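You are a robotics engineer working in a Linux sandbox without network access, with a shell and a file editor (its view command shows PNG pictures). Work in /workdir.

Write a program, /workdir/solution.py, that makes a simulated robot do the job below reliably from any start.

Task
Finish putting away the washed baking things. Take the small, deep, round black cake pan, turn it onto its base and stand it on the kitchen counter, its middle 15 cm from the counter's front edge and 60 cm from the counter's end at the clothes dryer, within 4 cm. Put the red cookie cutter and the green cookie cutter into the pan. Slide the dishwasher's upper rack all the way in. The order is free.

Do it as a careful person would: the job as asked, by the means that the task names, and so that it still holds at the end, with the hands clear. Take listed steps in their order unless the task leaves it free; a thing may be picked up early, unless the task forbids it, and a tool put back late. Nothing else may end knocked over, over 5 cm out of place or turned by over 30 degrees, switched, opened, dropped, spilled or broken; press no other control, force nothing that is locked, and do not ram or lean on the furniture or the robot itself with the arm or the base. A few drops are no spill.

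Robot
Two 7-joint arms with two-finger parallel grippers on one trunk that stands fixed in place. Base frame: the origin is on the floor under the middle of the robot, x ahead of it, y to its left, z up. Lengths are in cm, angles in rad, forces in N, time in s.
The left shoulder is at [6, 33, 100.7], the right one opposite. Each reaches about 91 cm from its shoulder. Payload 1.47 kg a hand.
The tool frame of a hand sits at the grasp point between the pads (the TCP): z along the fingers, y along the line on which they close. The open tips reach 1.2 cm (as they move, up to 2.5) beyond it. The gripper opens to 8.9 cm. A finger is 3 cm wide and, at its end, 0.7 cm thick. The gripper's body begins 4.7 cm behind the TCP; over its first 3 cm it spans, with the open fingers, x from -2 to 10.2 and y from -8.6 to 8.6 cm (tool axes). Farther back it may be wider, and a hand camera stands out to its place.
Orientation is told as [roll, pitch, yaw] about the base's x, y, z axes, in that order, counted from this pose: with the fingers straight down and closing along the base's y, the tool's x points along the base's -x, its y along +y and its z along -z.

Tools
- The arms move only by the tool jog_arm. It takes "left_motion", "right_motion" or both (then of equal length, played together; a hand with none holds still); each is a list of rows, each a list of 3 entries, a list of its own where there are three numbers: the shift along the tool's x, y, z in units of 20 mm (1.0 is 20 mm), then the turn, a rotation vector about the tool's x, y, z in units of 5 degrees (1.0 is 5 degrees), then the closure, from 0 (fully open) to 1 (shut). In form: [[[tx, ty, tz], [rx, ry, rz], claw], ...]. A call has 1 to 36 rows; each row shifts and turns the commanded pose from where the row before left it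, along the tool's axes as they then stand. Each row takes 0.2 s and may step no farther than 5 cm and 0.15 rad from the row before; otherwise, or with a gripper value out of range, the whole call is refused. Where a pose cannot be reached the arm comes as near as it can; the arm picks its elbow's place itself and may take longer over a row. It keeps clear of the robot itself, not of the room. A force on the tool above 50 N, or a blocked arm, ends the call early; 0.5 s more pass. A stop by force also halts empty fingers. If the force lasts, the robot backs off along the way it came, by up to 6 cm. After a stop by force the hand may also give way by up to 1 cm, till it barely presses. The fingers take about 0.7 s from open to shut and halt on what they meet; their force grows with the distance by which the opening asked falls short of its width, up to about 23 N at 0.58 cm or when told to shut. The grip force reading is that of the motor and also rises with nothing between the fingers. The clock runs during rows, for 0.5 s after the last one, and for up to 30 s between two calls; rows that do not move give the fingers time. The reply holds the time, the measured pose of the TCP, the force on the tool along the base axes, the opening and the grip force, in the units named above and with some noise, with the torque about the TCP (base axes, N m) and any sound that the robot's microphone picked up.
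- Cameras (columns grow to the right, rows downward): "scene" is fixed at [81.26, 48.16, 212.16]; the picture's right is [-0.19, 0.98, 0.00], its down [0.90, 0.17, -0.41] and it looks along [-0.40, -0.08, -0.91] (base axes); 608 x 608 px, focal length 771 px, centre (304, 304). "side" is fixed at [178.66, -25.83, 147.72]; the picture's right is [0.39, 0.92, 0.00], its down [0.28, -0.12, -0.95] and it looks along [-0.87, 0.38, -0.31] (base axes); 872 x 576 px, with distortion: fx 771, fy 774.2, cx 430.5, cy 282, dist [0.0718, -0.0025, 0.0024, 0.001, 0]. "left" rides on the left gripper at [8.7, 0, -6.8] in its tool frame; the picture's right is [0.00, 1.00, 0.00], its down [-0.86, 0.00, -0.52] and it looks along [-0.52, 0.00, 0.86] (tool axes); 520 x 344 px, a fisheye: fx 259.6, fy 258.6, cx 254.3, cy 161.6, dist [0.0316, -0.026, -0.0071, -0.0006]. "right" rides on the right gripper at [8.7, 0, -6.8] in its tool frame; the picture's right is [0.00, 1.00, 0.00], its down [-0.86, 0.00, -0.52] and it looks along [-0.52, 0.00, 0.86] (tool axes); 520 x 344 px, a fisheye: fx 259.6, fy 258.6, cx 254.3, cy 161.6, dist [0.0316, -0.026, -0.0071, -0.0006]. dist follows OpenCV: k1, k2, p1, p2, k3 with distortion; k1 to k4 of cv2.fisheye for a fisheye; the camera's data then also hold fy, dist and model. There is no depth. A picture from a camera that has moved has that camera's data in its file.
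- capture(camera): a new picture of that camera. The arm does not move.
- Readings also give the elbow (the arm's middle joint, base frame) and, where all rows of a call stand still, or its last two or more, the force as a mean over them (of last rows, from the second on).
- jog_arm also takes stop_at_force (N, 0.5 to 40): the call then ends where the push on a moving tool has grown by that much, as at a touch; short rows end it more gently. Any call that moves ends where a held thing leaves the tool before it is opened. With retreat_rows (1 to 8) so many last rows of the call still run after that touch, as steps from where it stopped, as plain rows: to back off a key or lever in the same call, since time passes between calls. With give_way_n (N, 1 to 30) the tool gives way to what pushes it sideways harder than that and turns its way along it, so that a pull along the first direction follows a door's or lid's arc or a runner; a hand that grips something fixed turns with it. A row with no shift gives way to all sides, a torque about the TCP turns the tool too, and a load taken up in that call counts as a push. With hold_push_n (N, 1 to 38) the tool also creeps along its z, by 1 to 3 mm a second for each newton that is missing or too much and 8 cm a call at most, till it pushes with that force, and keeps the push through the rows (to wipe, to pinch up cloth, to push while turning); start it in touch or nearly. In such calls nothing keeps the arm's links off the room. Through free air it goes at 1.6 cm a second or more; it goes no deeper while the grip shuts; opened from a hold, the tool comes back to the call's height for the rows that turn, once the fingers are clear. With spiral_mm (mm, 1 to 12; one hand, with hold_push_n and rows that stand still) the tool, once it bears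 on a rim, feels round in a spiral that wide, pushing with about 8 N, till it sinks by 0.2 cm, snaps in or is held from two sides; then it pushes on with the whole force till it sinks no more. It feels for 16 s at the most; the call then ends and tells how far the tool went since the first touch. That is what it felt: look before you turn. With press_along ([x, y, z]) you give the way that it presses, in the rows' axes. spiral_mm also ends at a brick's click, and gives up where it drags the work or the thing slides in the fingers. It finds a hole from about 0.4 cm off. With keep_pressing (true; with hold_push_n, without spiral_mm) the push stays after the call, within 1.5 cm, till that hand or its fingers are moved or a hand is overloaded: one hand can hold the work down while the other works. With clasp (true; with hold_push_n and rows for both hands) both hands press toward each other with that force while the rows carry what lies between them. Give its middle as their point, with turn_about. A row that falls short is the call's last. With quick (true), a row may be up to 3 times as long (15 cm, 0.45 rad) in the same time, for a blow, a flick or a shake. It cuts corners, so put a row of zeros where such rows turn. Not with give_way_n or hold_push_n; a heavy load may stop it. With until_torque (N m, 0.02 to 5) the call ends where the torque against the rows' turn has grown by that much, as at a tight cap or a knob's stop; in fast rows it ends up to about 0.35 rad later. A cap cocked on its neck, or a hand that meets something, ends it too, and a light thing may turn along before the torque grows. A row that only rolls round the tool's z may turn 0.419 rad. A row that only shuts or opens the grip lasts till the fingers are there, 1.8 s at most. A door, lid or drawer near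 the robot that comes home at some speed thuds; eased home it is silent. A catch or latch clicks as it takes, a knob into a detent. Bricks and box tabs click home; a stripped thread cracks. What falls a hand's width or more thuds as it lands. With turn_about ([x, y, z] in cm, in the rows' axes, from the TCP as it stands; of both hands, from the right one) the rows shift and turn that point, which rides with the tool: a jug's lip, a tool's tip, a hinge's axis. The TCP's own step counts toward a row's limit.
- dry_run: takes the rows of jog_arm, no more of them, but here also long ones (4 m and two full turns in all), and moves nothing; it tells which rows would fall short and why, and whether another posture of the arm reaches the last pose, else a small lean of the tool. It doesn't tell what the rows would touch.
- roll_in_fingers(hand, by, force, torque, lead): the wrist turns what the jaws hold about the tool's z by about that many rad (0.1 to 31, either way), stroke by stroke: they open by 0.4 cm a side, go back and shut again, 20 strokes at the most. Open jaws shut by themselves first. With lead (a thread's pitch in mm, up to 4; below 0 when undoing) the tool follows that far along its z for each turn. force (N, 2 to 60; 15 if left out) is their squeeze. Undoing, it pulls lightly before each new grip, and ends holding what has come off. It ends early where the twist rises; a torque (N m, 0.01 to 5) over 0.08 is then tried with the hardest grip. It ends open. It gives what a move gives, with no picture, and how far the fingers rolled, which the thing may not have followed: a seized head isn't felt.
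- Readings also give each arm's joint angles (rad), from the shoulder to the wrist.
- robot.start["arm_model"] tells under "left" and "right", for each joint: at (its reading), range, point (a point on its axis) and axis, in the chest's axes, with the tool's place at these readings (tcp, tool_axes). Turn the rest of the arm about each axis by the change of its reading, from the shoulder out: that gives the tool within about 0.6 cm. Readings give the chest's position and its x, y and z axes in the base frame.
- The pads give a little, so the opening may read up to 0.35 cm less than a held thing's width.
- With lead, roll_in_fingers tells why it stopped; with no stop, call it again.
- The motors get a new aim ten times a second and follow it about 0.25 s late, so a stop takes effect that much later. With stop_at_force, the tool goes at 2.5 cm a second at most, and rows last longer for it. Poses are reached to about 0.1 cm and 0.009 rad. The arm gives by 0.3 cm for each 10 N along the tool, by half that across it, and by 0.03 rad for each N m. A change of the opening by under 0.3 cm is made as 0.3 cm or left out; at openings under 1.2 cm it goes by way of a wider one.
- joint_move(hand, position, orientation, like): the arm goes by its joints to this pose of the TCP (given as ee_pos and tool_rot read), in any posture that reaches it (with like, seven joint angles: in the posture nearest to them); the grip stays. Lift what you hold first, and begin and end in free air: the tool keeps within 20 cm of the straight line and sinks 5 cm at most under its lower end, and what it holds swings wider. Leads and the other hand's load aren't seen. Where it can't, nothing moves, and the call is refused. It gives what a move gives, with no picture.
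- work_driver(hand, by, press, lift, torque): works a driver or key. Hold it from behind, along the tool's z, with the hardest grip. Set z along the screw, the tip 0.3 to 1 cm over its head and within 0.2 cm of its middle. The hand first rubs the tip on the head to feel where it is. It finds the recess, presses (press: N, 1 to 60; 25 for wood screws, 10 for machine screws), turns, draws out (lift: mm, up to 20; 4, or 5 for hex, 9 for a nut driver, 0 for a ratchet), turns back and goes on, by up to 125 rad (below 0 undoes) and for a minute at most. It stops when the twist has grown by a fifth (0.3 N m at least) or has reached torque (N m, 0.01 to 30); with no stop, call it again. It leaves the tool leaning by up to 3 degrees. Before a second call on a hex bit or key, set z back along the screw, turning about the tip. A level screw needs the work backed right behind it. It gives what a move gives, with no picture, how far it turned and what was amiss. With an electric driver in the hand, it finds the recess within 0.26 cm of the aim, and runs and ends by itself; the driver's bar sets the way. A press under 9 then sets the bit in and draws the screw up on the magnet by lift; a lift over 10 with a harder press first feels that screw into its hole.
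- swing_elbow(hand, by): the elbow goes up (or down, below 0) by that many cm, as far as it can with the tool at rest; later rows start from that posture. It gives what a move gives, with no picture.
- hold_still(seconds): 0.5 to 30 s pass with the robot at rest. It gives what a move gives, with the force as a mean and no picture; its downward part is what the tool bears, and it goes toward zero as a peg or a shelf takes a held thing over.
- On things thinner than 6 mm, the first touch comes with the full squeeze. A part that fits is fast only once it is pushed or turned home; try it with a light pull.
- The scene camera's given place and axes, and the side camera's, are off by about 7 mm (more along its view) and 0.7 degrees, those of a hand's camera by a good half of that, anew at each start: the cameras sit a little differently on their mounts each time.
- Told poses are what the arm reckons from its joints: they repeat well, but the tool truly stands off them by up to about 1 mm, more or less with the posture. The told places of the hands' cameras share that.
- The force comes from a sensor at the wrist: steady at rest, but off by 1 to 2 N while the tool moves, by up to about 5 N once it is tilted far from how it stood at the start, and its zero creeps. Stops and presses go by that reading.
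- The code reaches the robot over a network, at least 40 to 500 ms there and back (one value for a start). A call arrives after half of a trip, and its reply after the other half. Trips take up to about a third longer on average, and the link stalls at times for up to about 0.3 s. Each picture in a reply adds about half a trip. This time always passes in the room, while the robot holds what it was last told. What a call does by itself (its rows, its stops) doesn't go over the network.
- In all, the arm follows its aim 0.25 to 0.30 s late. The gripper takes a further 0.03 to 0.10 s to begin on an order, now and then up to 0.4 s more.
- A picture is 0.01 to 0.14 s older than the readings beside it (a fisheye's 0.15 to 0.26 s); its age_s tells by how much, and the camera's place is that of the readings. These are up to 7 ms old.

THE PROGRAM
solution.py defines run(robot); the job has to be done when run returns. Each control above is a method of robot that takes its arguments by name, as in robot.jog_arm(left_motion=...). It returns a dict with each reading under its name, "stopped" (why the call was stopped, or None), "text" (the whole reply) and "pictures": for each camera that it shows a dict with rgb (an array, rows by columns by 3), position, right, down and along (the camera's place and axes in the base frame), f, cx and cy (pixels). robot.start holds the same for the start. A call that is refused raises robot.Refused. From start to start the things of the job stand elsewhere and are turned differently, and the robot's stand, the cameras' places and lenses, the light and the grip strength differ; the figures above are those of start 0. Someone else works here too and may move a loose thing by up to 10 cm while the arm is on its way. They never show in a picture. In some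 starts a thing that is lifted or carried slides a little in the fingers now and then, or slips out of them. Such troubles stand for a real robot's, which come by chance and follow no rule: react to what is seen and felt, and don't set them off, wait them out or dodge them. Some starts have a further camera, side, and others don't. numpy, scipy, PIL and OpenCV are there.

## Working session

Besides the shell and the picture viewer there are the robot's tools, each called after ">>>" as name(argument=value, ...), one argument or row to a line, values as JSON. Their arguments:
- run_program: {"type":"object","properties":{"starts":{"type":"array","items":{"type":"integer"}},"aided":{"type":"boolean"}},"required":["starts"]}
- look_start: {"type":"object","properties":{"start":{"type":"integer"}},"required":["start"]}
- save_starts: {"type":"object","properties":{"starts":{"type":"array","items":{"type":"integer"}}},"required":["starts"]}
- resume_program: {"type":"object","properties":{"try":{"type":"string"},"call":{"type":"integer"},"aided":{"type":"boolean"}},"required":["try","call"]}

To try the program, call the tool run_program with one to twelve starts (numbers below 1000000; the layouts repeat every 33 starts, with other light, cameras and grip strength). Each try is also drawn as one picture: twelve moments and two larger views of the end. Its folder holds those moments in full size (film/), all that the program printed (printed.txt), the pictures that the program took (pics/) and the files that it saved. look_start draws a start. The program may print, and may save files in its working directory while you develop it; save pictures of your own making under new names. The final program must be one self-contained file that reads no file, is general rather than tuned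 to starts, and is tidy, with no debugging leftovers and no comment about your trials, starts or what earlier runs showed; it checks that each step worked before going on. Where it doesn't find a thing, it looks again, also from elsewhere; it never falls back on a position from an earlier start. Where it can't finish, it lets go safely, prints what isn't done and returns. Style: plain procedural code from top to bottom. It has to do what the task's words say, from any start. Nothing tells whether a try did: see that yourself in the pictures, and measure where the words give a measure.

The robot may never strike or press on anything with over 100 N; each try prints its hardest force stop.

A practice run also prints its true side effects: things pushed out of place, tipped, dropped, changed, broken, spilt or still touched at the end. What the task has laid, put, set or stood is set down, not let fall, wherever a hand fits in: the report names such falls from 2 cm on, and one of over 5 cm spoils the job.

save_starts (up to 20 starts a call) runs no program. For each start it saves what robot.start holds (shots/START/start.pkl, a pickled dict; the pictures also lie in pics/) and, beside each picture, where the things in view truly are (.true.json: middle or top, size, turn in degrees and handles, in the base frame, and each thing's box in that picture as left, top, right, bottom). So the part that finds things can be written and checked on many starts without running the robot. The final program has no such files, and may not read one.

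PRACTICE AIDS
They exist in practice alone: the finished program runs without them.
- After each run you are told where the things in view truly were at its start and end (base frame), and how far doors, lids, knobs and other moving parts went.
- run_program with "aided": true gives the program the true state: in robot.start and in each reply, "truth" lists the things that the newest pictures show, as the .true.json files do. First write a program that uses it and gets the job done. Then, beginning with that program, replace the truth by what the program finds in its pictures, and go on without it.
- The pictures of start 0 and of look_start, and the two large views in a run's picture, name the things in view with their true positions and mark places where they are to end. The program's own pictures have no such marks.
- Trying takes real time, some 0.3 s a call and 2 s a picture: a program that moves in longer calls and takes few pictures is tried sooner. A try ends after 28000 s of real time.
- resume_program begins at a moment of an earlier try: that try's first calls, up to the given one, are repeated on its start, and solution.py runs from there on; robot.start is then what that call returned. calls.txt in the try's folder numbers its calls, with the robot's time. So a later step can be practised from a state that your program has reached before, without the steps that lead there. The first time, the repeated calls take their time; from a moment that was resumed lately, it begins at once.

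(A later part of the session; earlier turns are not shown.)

>>> run_program(
  starts=[33028,66063,99097,132131,165138,198166,231202,264240,297275,330323,363338,396363],
)

```text
start 33028: the program ran to its end; ended at 258 s after 123 calls; force stops 0; side effects: none; picture: runs/018_start33028/film.png
truly, at the start (base frame, cm): cake pan middle [70.3, -12.3, 73.3], turned -135.0 degrees; left counter top [62.9, 31.8, 91.0], turned -135.0 degrees; cookie mold middle [72.5, 17.9, 91.6], turned 125.0 degrees; cookie mold middle [79.2, 28.6, 91.6], turned -17.0 degrees; upper dishwasher rack middle [72.0, 0.5, 67.5], slid to 36.0 (shut 0.0, open 38.0); shaker lid middle [40.7, 58.3, 109.9], turned -135.0 degrees; shaker cup middle [40.7, 58.3, 99.3], turned -135.0 degrees
truly, at the end (base frame, cm): cake pan middle [57.7, 40.2, 93.1], turned -137.0 degrees; left counter top [62.9, 31.8, 91.0], turned -135.0 degrees; cookie mold middle [61.5, 40.6, 92.0], turned 0.0 degrees; cookie mold middle [54.9, 40.8, 92.0], turned -15.0 degrees; upper dishwasher rack middle [97.4, 25.9, 67.5], slid to -0.0 (shut 0.0, open 38.0); shaker lid middle [40.7, 58.3, 109.9], turned -135.0 degrees; radio power button middle [44.8, 73.1, 125.8], slid to -0.0 (shut 0.0, open 0.3); drink mix tub middle [31.8, 67.2, 95.7], turned -90.0 degrees; shaker cup middle [40.7, 58.3, 99.3], turned -135.0 degrees; radio tuning knob middle [57.5, 59.6, 125.8], turned to 40.0 degrees (shut 0.0, open 240.0); soy sauce bottle middle [42.8, 84.5, 100.2], turned -85.0 degrees
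truly, parts that move: upper dishwasher rack slides from 0 (shut) to 380 (open) mm: 360 at the start, -0 to 360 on the way, -0 at the end; radio tuning knob turns from 0 (shut) to 240 (open) degrees: 40 at the start, 40 to 40 on the way, 40 at the end; radio power button slides from 0 (shut) to 3 (open) mm: -0 at the start, -0 to -0 on the way, -0 at the end; cup size dial turns from 0 (shut) to 120 (open) degrees: 60 at the start, 60 to 60 on the way, 60 at the end; brew button slides from 0 (shut) to 3 (open) mm: -0 at the start, -0 to -0 on the way, -0 at the end; brewer lid turns from 0 (shut) to 80 (open) degrees: -0 at the start, -0 to -0 on the way, -0 at the end; glass cabinet right door turns from 0 (shut) to 105 (open) degrees: 0 at the start, 0 to 0 on the way, 0 at the end; bug lamp switch turns from 0 (shut) to 40 (open) degrees: -0 at the start, -0 to -0 on the way, -0 at the end
Done.

start 66063: the program ran to its end; ended at 294 s after 148 calls; force stops 0; side effects: none; picture: runs/018_start66063/film.png
truly, at the start (base frame, cm): cake pan middle [70.3, -19.4, 73.3], turned -135.0 degrees; left counter top [62.9, 24.8, 91.0], turned -135.0 degrees; cookie mold middle [62.9, 22.4, 91.6], turned -169.0 degrees; cookie mold middle [78.6, -4.2, 91.6], turned 3.0 degrees; upper dishwasher rack middle [72.0, -6.6, 67.5], slid to 36.0 (shut 0.0, open 38.0); shaker lid middle [40.6, 51.3, 109.9], turned -135.0 degrees; shaker cup middle [40.6, 51.3, 99.3], turned -135.0 degrees; cup size dial middle [77.8, 3.2, 113.2], turned to 60.0 degrees (shut 0.0, open 120.0); radio tuning knob middle [57.5, 52.6, 125.8], turned to 40.0 degrees (shut 0.0, open 240.0)
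truly, at the end (base frame, cm): cake pan middle [57.9, 32.9, 93.1], turned -170.0 degrees; left counter top [62.9, 24.8, 91.0], turned -135.0 degrees; cookie mold middle [56.8, 36.5, 92.0], turned -164.0 degrees; cookie mold middle [58.9, 30.4, 92.0], turned 50.0 degrees; upper dishwasher rack middle [97.4, 18.9, 67.5], slid to -0.0 (shut 0.0, open 38.0); radio power button middle [44.8, 66.1, 125.8], slid to -0.0 (shut 0.0, open 0.3); shaker lid middle [40.6, 51.3, 109.9], turned -135.0 degrees; drink mix tub middle [31.8, 60.1, 95.7], turned -90.0 degrees; shaker cup middle [40.6, 51.3, 99.3], turned -135.0 degrees; radio tuning knob middle [57.5, 52.6, 125.8], turned to 40.0 degrees (shut 0.0, open 240.0); soy sauce bottle middle [42.8, 77.4, 100.2], turned -85.0 degrees; air freshener can middle [38.9, 88.4, 103.0], turned -85.0 degrees
truly, parts that move: upper dishwasher rack slides from 0 (shut) to 380 (open) mm: 360 at the start, -0 to 360 on the way, -0 at the end; cup size dial turns from 0 (shut) to 120 (open) degrees: 60 at the start, 60 to 60 on the way, 60 at the end; radio tuning knob turns from 0 (shut) to 240 (open) degrees: 40 at the start, 40 to 40 on the way, 40 at the end; brew button slides from 0 (shut) to 3 (open) mm: -0 at the start, -0 to -0 on the way, -0 at the end; brewer lid turns from 0 (shut) to 80 (open) degrees: -0 at the start, -0 to -0 on the way, -0 at the end; bug lamp switch turns from 0 (shut) to 40 (open) degrees: -0 at the start, -0 to -0 on the way, -0 at the end; bug lamp tray slides from 0 (shut) to 60 (open) mm: 0 at the start, 0 to 0 on the way, 0 at the end; towel chest top drawer slides from 0 (shut) to 370 (open) mm: 0 at the start, 0 to 0 on the way, 0 at the end
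Trouble: the right hand fell short
Done.

start 99097: the program ran to its end; ended at 258 s after 109 calls; force stops 0; side effects: none; picture: runs/018_start99097/film.png
truly, at the start (base frame, cm): cake pan middle [70.3, -19.4, 73.3], turned -135.0 degrees; left counter top [62.9, 24.8, 91.0], turned -135.0 degrees; cookie mold middle [82.9, 21.4, 91.6], turned 25.0 degrees; cookie mold middle [61.2, 18.8, 91.6], turned 172.0 degrees; upper dishwasher rack middle [72.0, -6.6, 67.5], slid to 36.0 (shut 0.0, open 38.0); shaker lid middle [40.6, 51.3, 109.9], turned -135.0 degrees; radio tuning knob middle [57.5, 52.6, 125.8], turned to 40.0 degrees (shut 0.0, open 240.0); shaker cup middle [40.6, 51.3, 99.3], turned -135.0 degrees
truly, at the end (base frame, cm): cake pan middle [57.7, 33.3, 93.1], turned -166.0 degrees; left counter top [62.9, 24.8, 91.0], turned -135.0 degrees; cookie mold middle [57.8, 36.9, 92.0], turned 13.0 degrees; cookie mold middle [56.7, 30.1, 92.0], turned 165.0 degrees; upper dishwasher rack middle [97.4, 18.9, 67.5], slid to -0.0 (shut 0.0, open 38.0); radio power button middle [44.8, 66.1, 125.8], slid to -0.0 (shut 0.0, open 0.3); shaker lid middle [40.6, 51.3, 109.9], turned -135.0 degrees; drink mix tub middle [31.8, 60.1, 95.7], turned -90.0 degrees; shaker cup middle [40.6, 51.3, 99.3], turned -135.0 degrees; radio tuning knob middle [57.5, 52.6, 125.8], turned to 40.0 degrees (shut 0.0, open 240.0); soy sauce bottle middle [42.8, 77.4, 100.2], turned -85.0 degrees; air freshener can middle [38.9, 88.4, 103.0], turned -85.0 degrees
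truly, parts that move: upper dishwasher rack slides from 0 (shut) to 380 (open) mm: 360 at the start, -0 to 360 on the way, -0 at the end; radio tuning knob turns from 0 (shut) to 240 (open) degrees: 40 at the start, 40 to 40 on the way, 40 at the end; cup size dial turns from 0 (shut) to 120 (open) degrees: 60 at the start, 60 to 60 on the way, 60 at the end; brew button slides from 0 (shut) to 3 (open) mm: -0 at the start, -0 to -0 on the way, -0 at the end; brewer lid turns from 0 (shut) to 80 (open) degrees: -0 at the start, -0 to -0 on the way, -0 at the end; bug lamp switch turns from 0 (shut) to 40 (open) degrees: -0 at the start, -0 to -0 on the way, -0 at the end; bug lamp tray slides from 0 (shut) to 60 (open) mm: 0 at the start, 0 to 0 on the way, 0 at the end; towel chest top drawer slides from 0 (shut) to 370 (open) mm: 0 at the start, 0 to 0 on the way, 0 at the end
Done.

start 132131: the program ran to its end; ended at 242 s after 115 calls; force stops 0; side effects: none; picture: runs/018_start132131/film.png
truly, at the start (base frame, cm): cake pan middle [66.8, -15.8, 73.3], turned -135.0 degrees; left counter top [59.4, 28.3, 91.0], turned -135.0 degrees; cookie mold middle [61.7, 15.6, 91.6], turned -58.0 degrees; cookie mold middle [67.0, 32.6, 91.6], turned 64.0 degrees; upper dishwasher rack middle [68.4, -3.0, 67.5], slid to 36.0 (shut 0.0, open 38.0); cup size dial middle [74.3, 6.7, 113.2], turned to 60.0 degrees (shut 0.0, open 120.0); shaker lid middle [37.1, 54.8, 109.9], turned -135.0 degrees; radio tuning knob middle [54.0, 56.1, 125.8], turned to 40.0 degrees (shut 0.0, open 240.0)
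truly, at the end (base frame, cm): cake pan middle [54.2, 36.7, 93.1], turned -165.0 degrees; left counter top [59.4, 28.3, 91.0], turned -135.0 degrees; cookie mold middle [57.8, 37.6, 92.0], turned -75.0 degrees; cookie mold middle [51.0, 35.8, 92.0], turned 104.0 degrees; upper dishwasher rack middle [93.9, 22.4, 67.5], slid to -0.0 (shut 0.0, open 38.0); shaker lid middle [37.1, 54.8, 109.9], turned -135.0 degrees; radio power button middle [41.3, 69.6, 125.8], slid to -0.0 (shut 0.0, open 0.3); drink mix tub middle [28.3, 63.6, 95.7], turned -90.0 degrees; shaker cup middle [37.1, 54.8, 99.3], turned -135.0 degrees; radio tuning knob middle [54.0, 56.1, 125.8], turned to 40.0 degrees (shut 0.0, open 240.0); soy sauce bottle middle [39.2, 81.0, 100.2], turned -85.0 degrees; air freshener can middle [35.3, 91.9, 103.0], turned -85.0 degrees
truly, parts that move: upper dishwasher rack slides from 0 (shut) to 380 (open) mm: 360 at the start, -0 to 360 on the way, -0 at the end; cup size dial turns from 0 (shut) to 120 (open) degrees: 60 at the start, 60 to 60 on the way, 60 at the end; radio tuning knob turns from 0 (shut) to 240 (open) degrees: 40 at the start, 40 to 40 on the way, 40 at the end; brew button slides from 0 (shut) to 3 (open) mm: -0 at the start, -0 to -0 on the way, -0 at the end; brewer lid turns from 0 (shut) to 80 (open) degrees: -0 at the start, -0 to -0 on the way, -0 at the end; bug lamp switch turns from 0 (shut) to 40 (open) degrees: -0 at the start, -0 to -0 on the way, -0 at the end; bug lamp tray slides from 0 (shut) to 60 (open) mm: 0 at the start, 0 to 0 on the way, 0 at the end; towel chest top drawer slides from 0 (shut) to 370 (open) mm: 0 at the start, 0 to 0 on the way, 0 at the end
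Done.

start 165138: the program ran to its end; ended at 295 s after 149 calls; force stops 0; side effects: none; picture: runs/018_start165138/film.png
truly, at the start (base frame, cm): cake pan middle [70.3, -12.3, 73.3], turned -135.0 degrees; left counter top [62.9, 31.8, 91.0], turned -135.0 degrees; cookie mold middle [64.1, 33.7, 91.6], turned -46.0 degrees; cookie mold middle [65.0, 15.9, 91.6], turned 73.0 degrees; upper dishwasher rack middle [72.0, 0.5, 67.5], slid to 36.0 (shut 0.0, open 38.0); shaker lid middle [40.7, 58.3, 109.9], turned -135.0 degrees; cup size dial middle [77.8, 10.2, 113.2], turned to 60.0 degrees (shut 0.0, open 120.0)
truly, at the end (base frame, cm): cake pan middle [57.7, 40.1, 93.1], turned -137.0 degrees; left counter top [62.9, 31.8, 91.0], turned -135.0 degrees; cookie mold middle [54.1, 41.1, 92.0], turned -15.0 degrees; cookie mold middle [60.3, 38.4, 92.0], turned 150.0 degrees; upper dishwasher rack middle [97.4, 25.9, 67.5], slid to -0.0 (shut 0.0, open 38.0); shaker lid middle [40.7, 58.3, 109.9], turned -135.0 degrees; radio power button middle [44.8, 73.1, 125.8], slid to -0.0 (shut 0.0, open 0.3); drink mix tub middle [31.8, 67.2, 95.7], turned -90.0 degrees; shaker cup middle [40.7, 58.3, 99.3], turned -135.0 degrees; radio tuning knob middle [57.5, 59.6, 125.8], turned to 40.0 degrees (shut 0.0, open 240.0); soy sauce bottle middle [42.8, 84.5, 100.2], turned -85.0 degrees
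truly, parts that move: upper dishwasher rack slides from 0 (shut) to 380 (open) mm: 360 at the start, -0 to 360 on the way, -0 at the end; cup size dial turns from 0 (shut) to 120 (open) degrees: 60 at the start, 60 to 60 on the way, 60 at the end; radio tuning knob turns from 0 (shut) to 240 (open) degrees: 40 at the start, 40 to 40 on the way, 40 at the end; radio power button slides from 0 (shut) to 3 (open) mm: -0 at the start, -0 to -0 on the way, -0 at the end; brew button slides from 0 (shut) to 3 (open) mm: -0 at the start, -0 to -0 on the way, -0 at the end; brewer lid turns from 0 (shut) to 80 (open) degrees: -0 at the start, -0 to -0 on the way, -0 at the end; bug lamp switch turns from 0 (shut) to 40 (open) degrees: -0 at the start, -0 to -0 on the way, -0 at the end; towel chest top drawer slides from 0 (shut) to 370 (open) mm: 0 at the start, 0 to 0 on the way, 0 at the end
Done.

start 198166: the program ran to its end; ended at 304 s after 143 calls; force stops 0; side effects: none; picture: runs/018_start198166/film.png
truly, at the start (base frame, cm): cake pan middle [66.8, -15.9, 73.3], turned -135.0 degrees; left counter top [59.4, 28.3, 91.0], turned -135.0 degrees; cookie mold middle [68.5, 26.1, 91.6], turned -109.0 degrees; cookie mold middle [65.1, 36.4, 91.6], turned -34.0 degrees; upper dishwasher rack middle [68.4, -3.0, 67.5], slid to 36.0 (shut 0.0, open 38.0); shaker lid middle [37.1, 54.8, 109.9], turned -135.0 degrees; cup size dial middle [74.3, 6.7, 113.2], turned to 60.0 degrees (shut 0.0, open 120.0); radio tuning knob middle [54.0, 56.1, 125.8], turned to 40.0 degrees (shut 0.0, open 240.0); shaker cup middle [37.1, 54.8, 99.3], turned -135.0 degrees; brew button middle [80.3, 1.1, 113.2], slid to -0.0 (shut 0.0, open 0.3)
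truly, at the end (base frame, cm): cake pan middle [54.7, 36.4, 93.1], turned -137.0 degrees; left counter top [59.4, 28.3, 91.0], turned -135.0 degrees; cookie mold middle [51.5, 37.3, 92.0], turned -105.0 degrees; cookie mold middle [58.2, 35.6, 92.0], turned -15.0 degrees; upper dishwasher rack middle [93.9, 22.4, 67.5], slid to -0.0 (shut 0.0, open 38.0); shaker lid middle [37.1, 54.8, 109.9], turned -135.0 degrees; radio power button middle [41.3, 69.6, 125.8], slid to -0.0 (shut 0.0, open 0.3); drink mix tub middle [28.3, 63.6, 95.7], turned -90.0 degrees; shaker cup middle [37.1, 54.8, 99.3], turned -135.0 degrees; radio tuning knob middle [54.0, 56.1, 125.8], turned to 40.0 degrees (shut 0.0, open 240.0); soy sauce bottle middle [39.2, 81.0, 100.2], turned -85.0 degrees; air freshener can middle [35.4, 91.9, 103.0], turned -85.0 degrees
truly, parts that move: upper dishwasher rack slides from 0 (shut) to 380 (open) mm: 360 at the start, -0 to 360 on the way, -0 at the end; cup size dial turns from 0 (shut) to 120 (open) degrees: 60 at the start, 60 to 60 on the way, 60 at the end; radio tuning knob turns from 0 (shut) to 240 (open) degrees: 40 at the start, 40 to 40 on the way, 40 at the end; brew button slides from 0 (shut) to 3 (open) mm: -0 at the start, -0 to -0 on the way, -0 at the end; radio power button slides from 0 (shut) to 3 (open) mm: -0 at the start, -0 to -0 on the way, -0 at the end; brewer lid turns from 0 (shut) to 80 (open) degrees: -0 at the start, -0 to -0 on the way, -0 at the end; bug lamp switch turns from 0 (shut) to 40 (open) degrees: -0 at the start, -0 to -0 on the way, -0 at the end; bug lamp tray slides from 0 (shut) to 60 (open) mm: 0 at the start, 0 to 0 on the way, 0 at the end
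Done.

start 231202: the program ran to its end; ended at 248 s after 112 calls; force stops 0; side effects: none; picture: runs/018_start231202/film.png
truly, at the start (base frame, cm): cake pan middle [70.3, -19.4, 73.3], turned -135.0 degrees; left counter top [62.9, 24.8, 91.0], turned -135.0 degrees; cookie mold middle [67.7, 20.4, 91.6], turned 76.0 degrees; cookie mold middle [76.8, 22.5, 91.6], turned 118.0 degrees; upper dishwasher rack middle [72.0, -6.6, 67.5], slid to 36.0 (shut 0.0, open 38.0); shaker lid middle [40.6, 51.3, 109.9], turned -135.0 degrees; shaker cup middle [40.6, 51.3, 99.3], turned -135.0 degrees; cup size dial middle [77.8, 3.2, 113.2], turned to 60.0 degrees (shut 0.0, open 120.0); radio tuning knob middle [57.5, 52.6, 125.8], turned to 40.0 degrees (shut 0.0, open 240.0)
truly, at the end (base frame, cm): cake pan middle [57.4, 33.0, 93.1], turned -169.0 degrees; left counter top [62.9, 24.8, 91.0], turned -135.0 degrees; cookie mold middle [53.8, 34.1, 92.0], turned 75.0 degrees; cookie mold middle [60.5, 31.1, 92.0], turned -120.0 degrees; upper dishwasher rack middle [97.4, 18.9, 67.5], slid to -0.0 (shut 0.0, open 38.0); radio power button middle [44.8, 66.1, 125.8], slid to -0.0 (shut 0.0, open 0.3); shaker lid middle [40.6, 51.3, 109.9], turned -135.0 degrees; drink mix tub middle [31.8, 60.1, 95.7], turned -90.0 degrees; shaker cup middle [40.6, 51.3, 99.3], turned -135.0 degrees; radio tuning knob middle [57.5, 52.6, 125.8], turned to 40.0 degrees (shut 0.0, open 240.0); soy sauce bottle middle [42.8, 77.4, 100.2], turned -85.0 degrees; air freshener can middle [38.9, 88.4, 103.0], turned -85.0 degrees
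truly, parts that move: upper dishwasher rack slides from 0 (shut) to 380 (open) mm: 360 at the start, -0 to 360 on the way, -0 at the end; cup size dial turns from 0 (shut) to 120 (open) degrees: 60 at the start, 60 to 60 on the way, 60 at the end; radio tuning knob turns from 0 (shut) to 240 (open) degrees: 40 at the start, 40 to 40 on the way, 40 at the end; radio power button slides from 0 (shut) to 3 (open) mm: -0 at the start, -0 to -0 on the way, -0 at the end; brew button slides from 0 (shut) to 3 (open) mm: -0 at the start, -0 to -0 on the way, -0 at the end; brewer lid turns from 0 (shut) to 80 (open) degrees: -0 at the start, -0 to -0 on the way, -0 at the end; bug lamp switch turns from 0 (shut) to 40 (open) degrees: -0 at the start, -0 to -0 on the way, -0 at the end; bug lamp tray slides from 0 (shut) to 60 (open) mm: 0 at the start, 0 to 0 on the way, 0 at the end
Done.

start 264240: the program ran to its end; ended at 300 s after 143 calls; force stops 0; side effects: none; picture: runs/018_start264240/film.png
truly, at the start (base frame, cm): cake pan middle [70.3, -12.3, 73.3], turned -135.0 degrees; left counter top [62.9, 31.8, 91.0], turned -135.0 degrees; cookie mold middle [66.7, 26.8, 91.6], turned 95.0 degrees; cookie mold middle [60.4, 31.1, 91.6], turned 138.0 degrees; upper dishwasher rack middle [72.0, 0.5, 67.5], slid to 36.0 (shut 0.0, open 38.0); shaker lid middle [40.6, 58.3, 109.9], turned -135.0 degrees; shaker cup middle [40.6, 58.3, 99.3], turned -135.0 degrees; cup size dial middle [77.8, 10.2, 113.2], turned to 60.0 degrees (shut 0.0, open 120.0)
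truly, at the end (base frame, cm): cake pan middle [58.2, 40.1, 93.1], turned -136.0 degrees; left counter top [62.9, 31.8, 91.0], turned -135.0 degrees; cookie mold middle [57.4, 43.2, 92.0], turned 105.0 degrees; cookie mold middle [58.1, 36.9, 92.0], turned -177.0 degrees; upper dishwasher rack middle [97.4, 26.0, 67.5], slid to -0.0 (shut 0.0, open 38.0); shaker lid middle [40.6, 58.3, 109.9], turned -135.0 degrees; radio power button middle [44.8, 73.1, 125.8], slid to -0.0 (shut 0.0, open 0.3); drink mix tub middle [31.8, 67.2, 95.7], turned -90.0 degrees; shaker cup middle [40.6, 58.3, 99.3], turned -135.0 degrees; radio tuning knob middle [57.5, 59.6, 125.8], turned to 40.0 degrees (shut 0.0, open 240.0); soy sauce bottle middle [42.8, 84.5, 100.2], turned -85.0 degrees
truly, parts that move: upper dishwasher rack slides from 0 (shut) to 380 (open) mm: 360 at the start, -0 to 360 on the way, -0 at the end; cup size dial turns from 0 (shut) to 120 (open) degrees: 60 at the start, 60 to 60 on the way, 60 at the end; radio tuning knob turns from 0 (shut) to 240 (open) degrees: 40 at the start, 40 to 40 on the way, 40 at the end; brew button slides from 0 (shut) to 3 (open) mm: -0 at the start, -0 to -0 on the way, -0 at the end; brewer lid turns from 0 (shut) to 80 (open) degrees: -0 at the start, -0 to -0 on the way, -0 at the end; bug lamp switch turns from 0 (shut) to 40 (open) degrees: -0 at the start, -0 to -0 on the way, -0 at the end; bug lamp tray slides from 0 (shut) to 60 (open) mm: 0 at the start, 0 to 0 on the way, 0 at the end; towel chest top drawer slides from 0 (shut) to 370 (open) mm: 0 at the start, 0 to 0 on the way, 0 at the end
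Done.

start 297275: the program ran to its end; ended at 223 s after 108 calls; force stops 0; side effects: none; picture: runs/018_start297275/film.png
truly, at the start (base frame, cm): cake pan middle [70.3, -19.4, 73.3], turned -135.0 degrees; left counter top [62.9, 24.8, 91.0], turned -135.0 degrees; cookie mold middle [63.9, 21.9, 91.6], turned 14.0 degrees; cookie mold middle [60.9, 13.2, 91.6], turned 144.0 degrees; upper dishwasher rack middle [72.0, -6.6, 67.5], slid to 36.0 (shut 0.0, open 38.0); shaker lid middle [40.6, 51.3, 109.9], turned -135.0 degrees; shaker cup middle [40.6, 51.3, 99.3], turned -135.0 degrees; radio tuning knob middle [57.5, 52.6, 125.8], turned to 40.0 degrees (shut 0.0, open 240.0); cup size dial middle [77.8, 3.2, 113.2], turned to 60.0 degrees (shut 0.0, open 120.0)
truly, at the end (base frame, cm): cake pan middle [57.7, 33.0, 93.1], turned -170.0 degrees; left counter top [62.9, 24.8, 91.0], turned -135.0 degrees; cookie mold middle [57.0, 36.0, 92.0], turned 15.0 degrees; cookie mold middle [57.6, 29.7, 92.0], turned 180.0 degrees; upper dishwasher rack middle [97.4, 18.9, 67.5], slid to -0.0 (shut 0.0, open 38.0); radio power button middle [44.8, 66.1, 125.8], slid to -0.0 (shut 0.0, open 0.3); shaker lid middle [40.6, 51.3, 109.9], turned -135.0 degrees; drink mix tub middle [31.8, 60.1, 95.7], turned -90.0 degrees; shaker cup middle [40.6, 51.3, 99.3], turned -135.0 degrees; radio tuning knob middle [57.5, 52.6, 125.8], turned to 40.0 degrees (shut 0.0, open 240.0); soy sauce bottle middle [42.8, 77.4, 100.2], turned -85.0 degrees; air freshener can middle [38.9, 88.4, 103.0], turned -85.0 degrees
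truly, parts that move: upper dishwasher rack slides from 0 (shut) to 380 (open) mm: 360 at the start, -0 to 360 on the way, -0 at the end; radio tuning knob turns from 0 (shut) to 240 (open) degrees: 40 at the start, 40 to 40 on the way, 40 at the end; cup size dial turns from 0 (shut) to 120 (open) degrees: 60 at the start, 60 to 60 on the way, 60 at the end; radio power button slides from 0 (shut) to 3 (open) mm: -0 at the start, -0 to -0 on the way, -0 at the end; brew button slides from 0 (shut) to 3 (open) mm: -0 at the start, -0 to -0 on the way, -0 at the end; brewer lid turns from 0 (shut) to 80 (open) degrees: -0 at the start, -0 to -0 on the way, -0 at the end; bug lamp switch turns from 0 (shut) to 40 (open) degrees: -0 at the start, -0 to -0 on the way, -0 at the end; bug lamp tray slides from 0 (shut) to 60 (open) mm: 0 at the start, 0 to 0 on the way, 0 at the end
Done.

start 330323: the program ran to its end; ended at 299 s after 144 calls; force stops 0; side effects: none; picture: runs/018_start330323/film.png
truly, at the start (base frame, cm): cake pan middle [70.3, -19.4, 73.3], turned -135.0 degrees; left counter top [62.9, 24.7, 91.0], turned -135.0 degrees; cookie mold middle [75.4, -2.9, 91.6], turned -160.0 degrees; cookie mold middle [66.7, 32.0, 91.6], turned 127.0 degrees; upper dishwasher rack middle [72.0, -6.6, 67.5], slid to 36.0 (shut 0.0, open 38.0); shaker lid middle [40.7, 51.3, 109.9], turned -135.0 degrees; shaker cup middle [40.7, 51.3, 99.3], turned -135.0 degrees; cup size dial middle [77.8, 3.1, 113.2], turned to 60.0 degrees (shut 0.0, open 120.0); radio tuning knob middle [57.5, 52.6, 125.8], turned to 40.0 degrees (shut 0.0, open 240.0)
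truly, at the end (base frame, cm): cake pan middle [58.3, 32.9, 93.1], turned -164.0 degrees; left counter top [62.9, 24.7, 91.0], turned -135.0 degrees; cookie mold middle [60.3, 29.6, 92.0], turned -59.0 degrees; cookie mold middle [55.8, 35.3, 92.0], turned 135.0 degrees; upper dishwasher rack middle [97.4, 18.9, 67.5], slid to -0.0 (shut 0.0, open 38.0); radio power button middle [44.8, 66.0, 125.8], slid to -0.0 (shut 0.0, open 0.3); shaker lid middle [40.7, 51.3, 109.9], turned -135.0 degrees; drink mix tub middle [31.8, 60.1, 95.7], turned -90.0 degrees; shaker cup middle [40.7, 51.3, 99.3], turned -135.0 degrees; radio tuning knob middle [57.5, 52.6, 125.8], turned to 40.0 degrees (shut 0.0, open 240.0); soy sauce bottle middle [42.8, 77.4, 100.2], turned -85.0 degrees; air freshener can middle [38.9, 88.4, 103.0], turned -85.0 degrees
truly, parts that move: upper dishwasher rack slides from 0 (shut) to 380 (open) mm: 360 at the start, -0 to 360 on the way, -0 at the end; cup size dial turns from 0 (shut) to 120 (open) degrees: 60 at the start, 60 to 60 on the way, 60 at the end; radio tuning knob turns from 0 (shut) to 240 (open) degrees: 40 at the start, 40 to 40 on the way, 40 at the end; radio power button slides from 0 (shut) to 3 (open) mm: -0 at the start, -0 to -0 on the way, -0 at the end; brew button slides from 0 (shut) to 3 (open) mm: -0 at the start, -0 to -0 on the way, -0 at the end; brewer lid turns from 0 (shut) to 80 (open) degrees: -0 at the start, -0 to -0 on the way, -0 at the end; bug lamp switch turns from 0 (shut) to 40 (open) degrees: -0 at the start, -0 to -0 on the way, -0 at the end; bug lamp tray slides from 0 (shut) to 60 (open) mm: 0 at the start, 0 to 0 on the way, 0 at the end
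Done.

start 363338: the program ran to its end; ended at 243 s after 120 calls; force stops 0; side effects: none; picture: runs/018_start363338/film.png
truly, at the start (base frame, cm): cake pan middle [66.8, -15.8, 73.3], turned -135.0 degrees; left counter top [59.4, 28.3, 91.0], turned -135.0 degrees; cookie mold middle [68.8, 34.7, 91.6], turned 54.0 degrees; cookie mold middle [50.8, 22.4, 91.6], turned 14.0 degrees; upper dishwasher rack middle [68.4, -3.0, 67.5], slid to 36.0 (shut 0.0, open 38.0); shaker lid middle [37.1, 54.8, 109.9], turned -135.0 degrees; shaker cup middle [37.1, 54.8, 99.3], turned -135.0 degrees; cup size dial middle [74.3, 6.7, 113.2], turned to 60.0 degrees (shut 0.0, open 120.0); radio tuning knob middle [54.0, 56.1, 125.8], turned to 40.0 degrees (shut 0.0, open 240.0)
truly, at the end (base frame, cm): cake pan middle [54.2, 36.3, 93.1], turned -167.0 degrees; left counter top [59.4, 28.3, 91.0], turned -135.0 degrees; cookie mold middle [55.8, 33.4, 92.0], turned -151.0 degrees; cookie mold middle [51.6, 39.1, 92.0], turned 45.0 degrees; upper dishwasher rack middle [93.9, 22.4, 67.5], slid to -0.0 (shut 0.0, open 38.0); shaker lid middle [37.1, 54.8, 109.9], turned -135.0 degrees; radio power button middle [41.3, 69.6, 125.8], slid to -0.0 (shut 0.0, open 0.3); drink mix tub middle [28.3, 63.6, 95.7], turned -90.0 degrees; shaker cup middle [37.1, 54.8, 99.3], turned -135.0 degrees; radio tuning knob middle [54.0, 56.1, 125.8], turned to 40.0 degrees (shut 0.0, open 240.0); soy sauce bottle middle [39.2, 81.0, 100.2], turned -85.0 degrees; air freshener can middle [35.3, 91.9, 103.0], turned -85.0 degrees
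truly, parts that move: upper dishwasher rack slides from 0 (shut) to 380 (open) mm: 360 at the start, -0 to 360 on the way, -0 at the end; cup size dial turns from 0 (shut) to 120 (open) degrees: 60 at the start, 60 to 60 on the way, 60 at the end; radio tuning knob turns from 0 (shut) to 240 (open) degrees: 40 at the start, 40 to 40 on the way, 40 at the end; radio power button slides from 0 (shut) to 3 (open) mm: -0 at the start, -0 to -0 on the way, -0 at the end; brew button slides from 0 (shut) to 3 (open) mm: -0 at the start, -0 to -0 on the way, -0 at the end; brewer lid turns from 0 (shut) to 80 (open) degrees: -0 at the start, -0 to -0 on the way, -0 at the end; bug lamp switch turns from 0 (shut) to 40 (open) degrees: -0 at the start, -0 to -0 on the way, -0 at the end; bug lamp tray slides from 0 (shut) to 60 (open) mm: 0 at the start, 0 to 0 on the way, 0 at the end
Done.

start 396363: the program ran to its end; ended at 240 s after 120 calls; force stops 0; side effects: none; picture: runs/018_start396363/film.png
truly, at the start (base frame, cm): cake pan middle [63.4, 41.0, 73.3], turned -90.0 degrees; left counter top [27.0, 67.0, 91.0], turned -90.0 degrees; cookie mold middle [30.0, 56.7, 91.6], turned 148.0 degrees; cookie mold middle [42.6, 63.0, 91.6], turned -46.0 degrees; upper dishwasher rack middle [55.6, 51.2, 67.5], slid to 36.0 (shut 0.0, open 38.0); cup size dial middle [52.8, 62.2, 113.2], turned to 60.0 degrees (shut 0.0, open 120.0); brew button middle [61.0, 62.6, 113.2], slid to -0.0 (shut 0.0, open 0.3); brewer lid middle [57.0, 68.5, 117.3], turned to -0.0 degrees (shut 0.0, open 80.0); pod coffee brewer middle [57.0, 77.5, 104.0], turned 0.0 degrees
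truly, at the end (base frame, cm): cake pan middle [16.9, 68.9, 93.1], turned -91.0 degrees; left counter top [27.0, 67.0, 91.0], turned -90.0 degrees; cookie mold middle [20.5, 68.8, 92.0], turned 180.0 degrees; cookie mold middle [13.3, 69.0, 92.0], turned 90.0 degrees; upper dishwasher rack middle [55.6, 87.2, 67.5], slid to -0.0 (shut 0.0, open 38.0); radio tuning knob middle [3.5, 82.8, 125.8], turned to 40.0 degrees (shut 0.0, open 240.0); cup size dial middle [52.8, 62.2, 113.2], turned to 60.0 degrees (shut 0.0, open 120.0); shaker lid middle [-7.5, 70.0, 109.9], turned -90.0 degrees; brewer lid middle [57.0, 68.5, 117.3], turned to -0.0 degrees (shut 0.0, open 80.0); shaker cup middle [-7.5, 70.0, 99.3], turned -90.0 degrees; bug lamp switch middle [30.3, 96.8, 118.2], turned to -0.0 degrees (shut 0.0, open 40.0); brew button middle [61.0, 62.6, 113.2], slid to -0.0 (shut 0.0, open 0.3); radio power button middle [-15.0, 83.4, 125.8], slid to -0.0 (shut 0.0, open 0.3); pod coffee brewer middle [57.0, 77.5, 104.0], turned 0.0 degrees
truly, parts that move: upper dishwasher rack slides from 0 (shut) to 380 (open) mm: 360 at the start, -0 to 360 on the way, -0 at the end; cup size dial turns from 0 (shut) to 120 (open) degrees: 60 at the start, 60 to 60 on the way, 60 at the end; brew button slides from 0 (shut) to 3 (open) mm: -0 at the start, -0 to -0 on the way, -0 at the end; brewer lid turns from 0 (shut) to 80 (open) degrees: -0 at the start, -0 to -0 on the way, -0 at the end; radio tuning knob turns from 0 (shut) to 240 (open) degrees: 40 at the start, 40 to 40 on the way, 40 at the end; bug lamp switch turns from 0 (shut) to 40 (open) degrees: -0 at the start, -0 to -0 on the way, -0 at the end; radio power button slides from 0 (shut) to 3 (open) mm: -0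 at the start, -0 to -0 on the way, -0 at the end; bug lamp tray slides from 0 (shut) to 60 (open) mm: 0 at the start, 0 to 0 on the way, 0 at the end
Done.
```

View /workdir/runs/018_start66063/film.png

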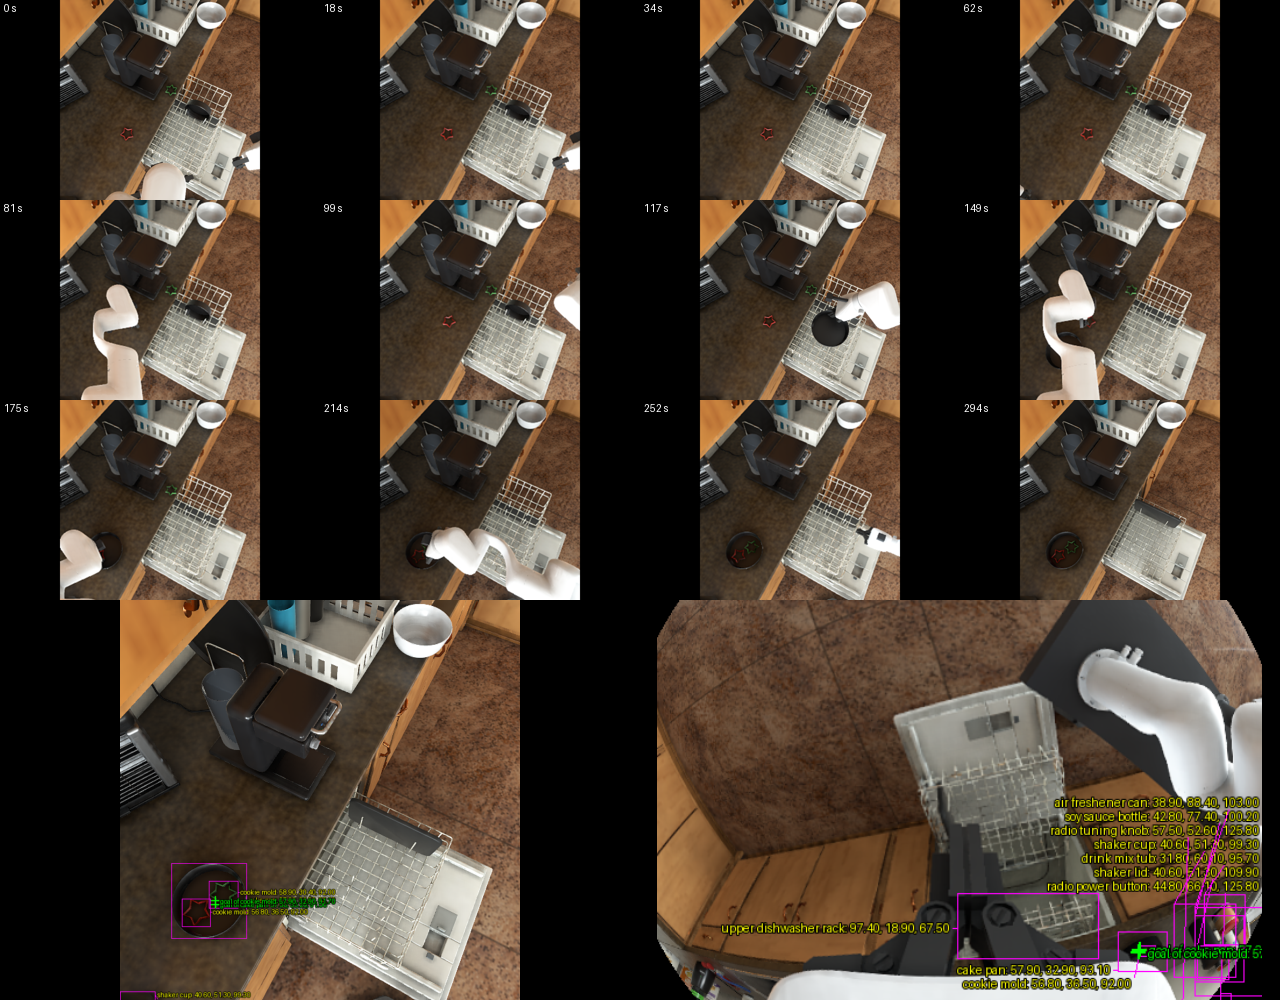

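```bash
cd /workdir/runs/018_start66063 && awk '{printf "%s:%s:%s ", $1,$2,substr($4,1,3)}' calls.txt; echo; ls pics | grep png | tr '\n' ' '; python3 -c "
from PIL import Image, ImageDraw
import glob
names=sorted(glob.glob('pics/*.png'))[4:]
W,H=390,258
im=Image.new('RGB',(4*W,((len(names)+3)//4)*H))
for i,n in enumerate(names):
    a=Image.open(n).convert('RGB'); a.thumbnail((W,H)); ImageDraw.Draw(a).text((5,5),n[5:-4],fill='yellow'); im.paste(a,((i%4)*W,(i//4)*H))
im.save('/workdir/pics/m66063.png')
"
```

```text
1:4.9:joi 2:6.2:joi 3:8.2:jog 4:8.3:cap 5:10.5:joi 6:12.1:joi 7:13.6:joi 8:15.2:joi 9:16.7:joi 10:18.3:joi 11:19.9:joi 12:21.3:joi 13:22.7:joi 14:24.1:joi 15:25.4:joi 16:26.7:jog 17:26.7:cap 18:29.1:joi 19:30.5:joi 20:32.7:joi 21:34.1:joi 22:34.1:cap 23:38.0:joi 24:39.3:joi 25:41.5:joi 26:43.3:jog 27:43.3:cap 28:55.8:joi 29:57.2:joi 30:59.4:joi 31:61.7:joi 32:63.1:joi 33:64.9:jog 34:65.0:cap 35:66.3:jog 36:68.6:jog 37:71.5:jog 38:72.7:jog 39:74.6:jog 40:75.8:jog 41:75.8:cap 42:78.7:jog 43:79.5:jog 44:80.7:jog 45:82.3:jog 46:84.3:joi 47:85.7:joi 48:86.9:jog 49:87.0:cap 50:93.4:joi 51:94.9:joi 52:96.8:joi 53:99.1:joi 54:100.6:joi 55:102.4:joi 56:103.8:jog 57:103.9:cap 58:105.9:jog 59:109.1:jog 60:110.5:jog 61:113.1:jog 62:116.8:jog 63:116.9:cap 64:121.4:jog 65:124.5:jog 66:125.7:jog 67:127.9:jog 68:130.3:joi 69:131.8:joi 70:133.4:joi 71:135.5:joi 72:136.8:joi 73:138.6:jog 74:138.7:cap 75:148.9:joi 76:149.9:jog 77:150.0:cap 78:151.3:jog 79:153.8:jog 80:156.4:jog 81:157.4:jog 82:158.6:jog 83:161.2:jog 84:163.4:jog 85:166.0:jog 86:167.2:jog 87:169.0:jog 88:171.8:jog 89:171.9:cap 90:175.4:jog 91:176.2:jog 92:177.4:jog 93:179.2:jog 94:181.0:joi 95:182.2:jog 96:182.3:cap 97:190.0:joi 98:192.1:joi 99:193.5:joi 100:195.1:joi 101:197.2:joi 102:199.4:jog 103:199.5:cap 104:200.8:jog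 105:202.8:jog 106:206.3:jog 107:207.3:jog 108:209.0:jog 109:213.8:jog 110:213.8:cap 111:217.4:jog 112:218.2:jog 113:219.4:jog 114:221.2:jog 115:222.0:jog 116:225.2:joi 117:226.6:joi 118:227.9:joi 119:229.1:joi 120:230.6:joi 121:231.8:joi 122:233.6:jog 123:233.7:cap 124:237.1:joi 125:238.4:joi 126:240.7:joi 127:242.1:joi 128:243.6:joi 129:245.2:joi 130:247.6:jog 131:248.4:jog 132:251.9:jog 133:254.1:jog 134:261.9:jog 135:267.9:jog 136:275.7:jog 137:277.8:jog 138:280.0:jog 139:282.2:joi 140:283.7:joi 141:285.2:joi 142:286.7:joi 143:288.0:joi 144:289.3:joi 145:291.1:jog 146:291.2:cap 147:292.9:joi 148:294.4:joi 
000_left.png 000_right.png 000_scene.png 000_side.png 005_left.png 021_right.png 027_scene.png 033_right.png 042_left.png 051_left.png 061_left.png 071_right.png 079_scene.png 092_left.png 096_left.png 110_left.png 118_left.png 126_right.png 135_right.png 149_left.png 176_left.png 
```

View /workdir/pics/m66063.png

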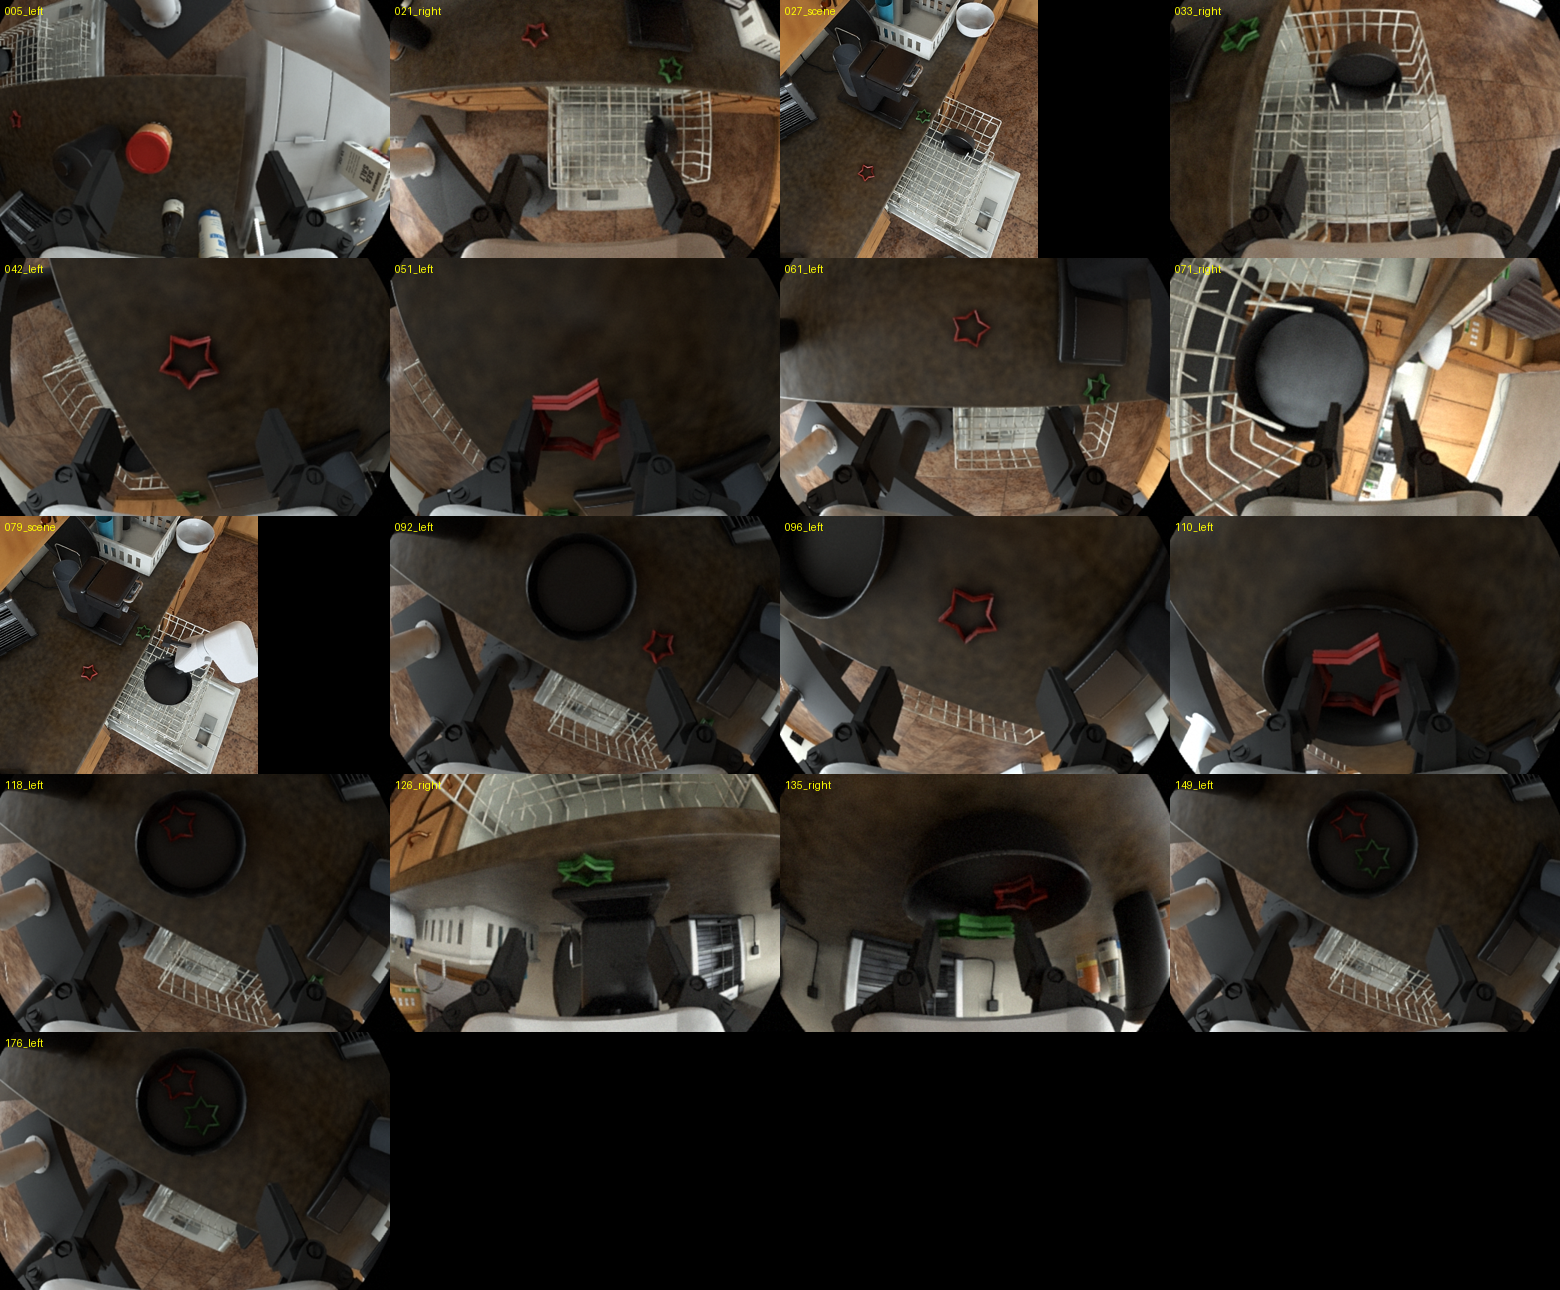

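```bash
cd /workdir && cmp solution.py runs/018_start396363/solution.py && echo same && grep -nE "open\(|pickle|truth|debug|dbg|inject" solution.py; grep -c "" solution.py; cat runs/018_*/printed.txt | sort | uniq -c
```

```text
same
1155
     12 Done.
      1 Trouble: the right hand fell short
```

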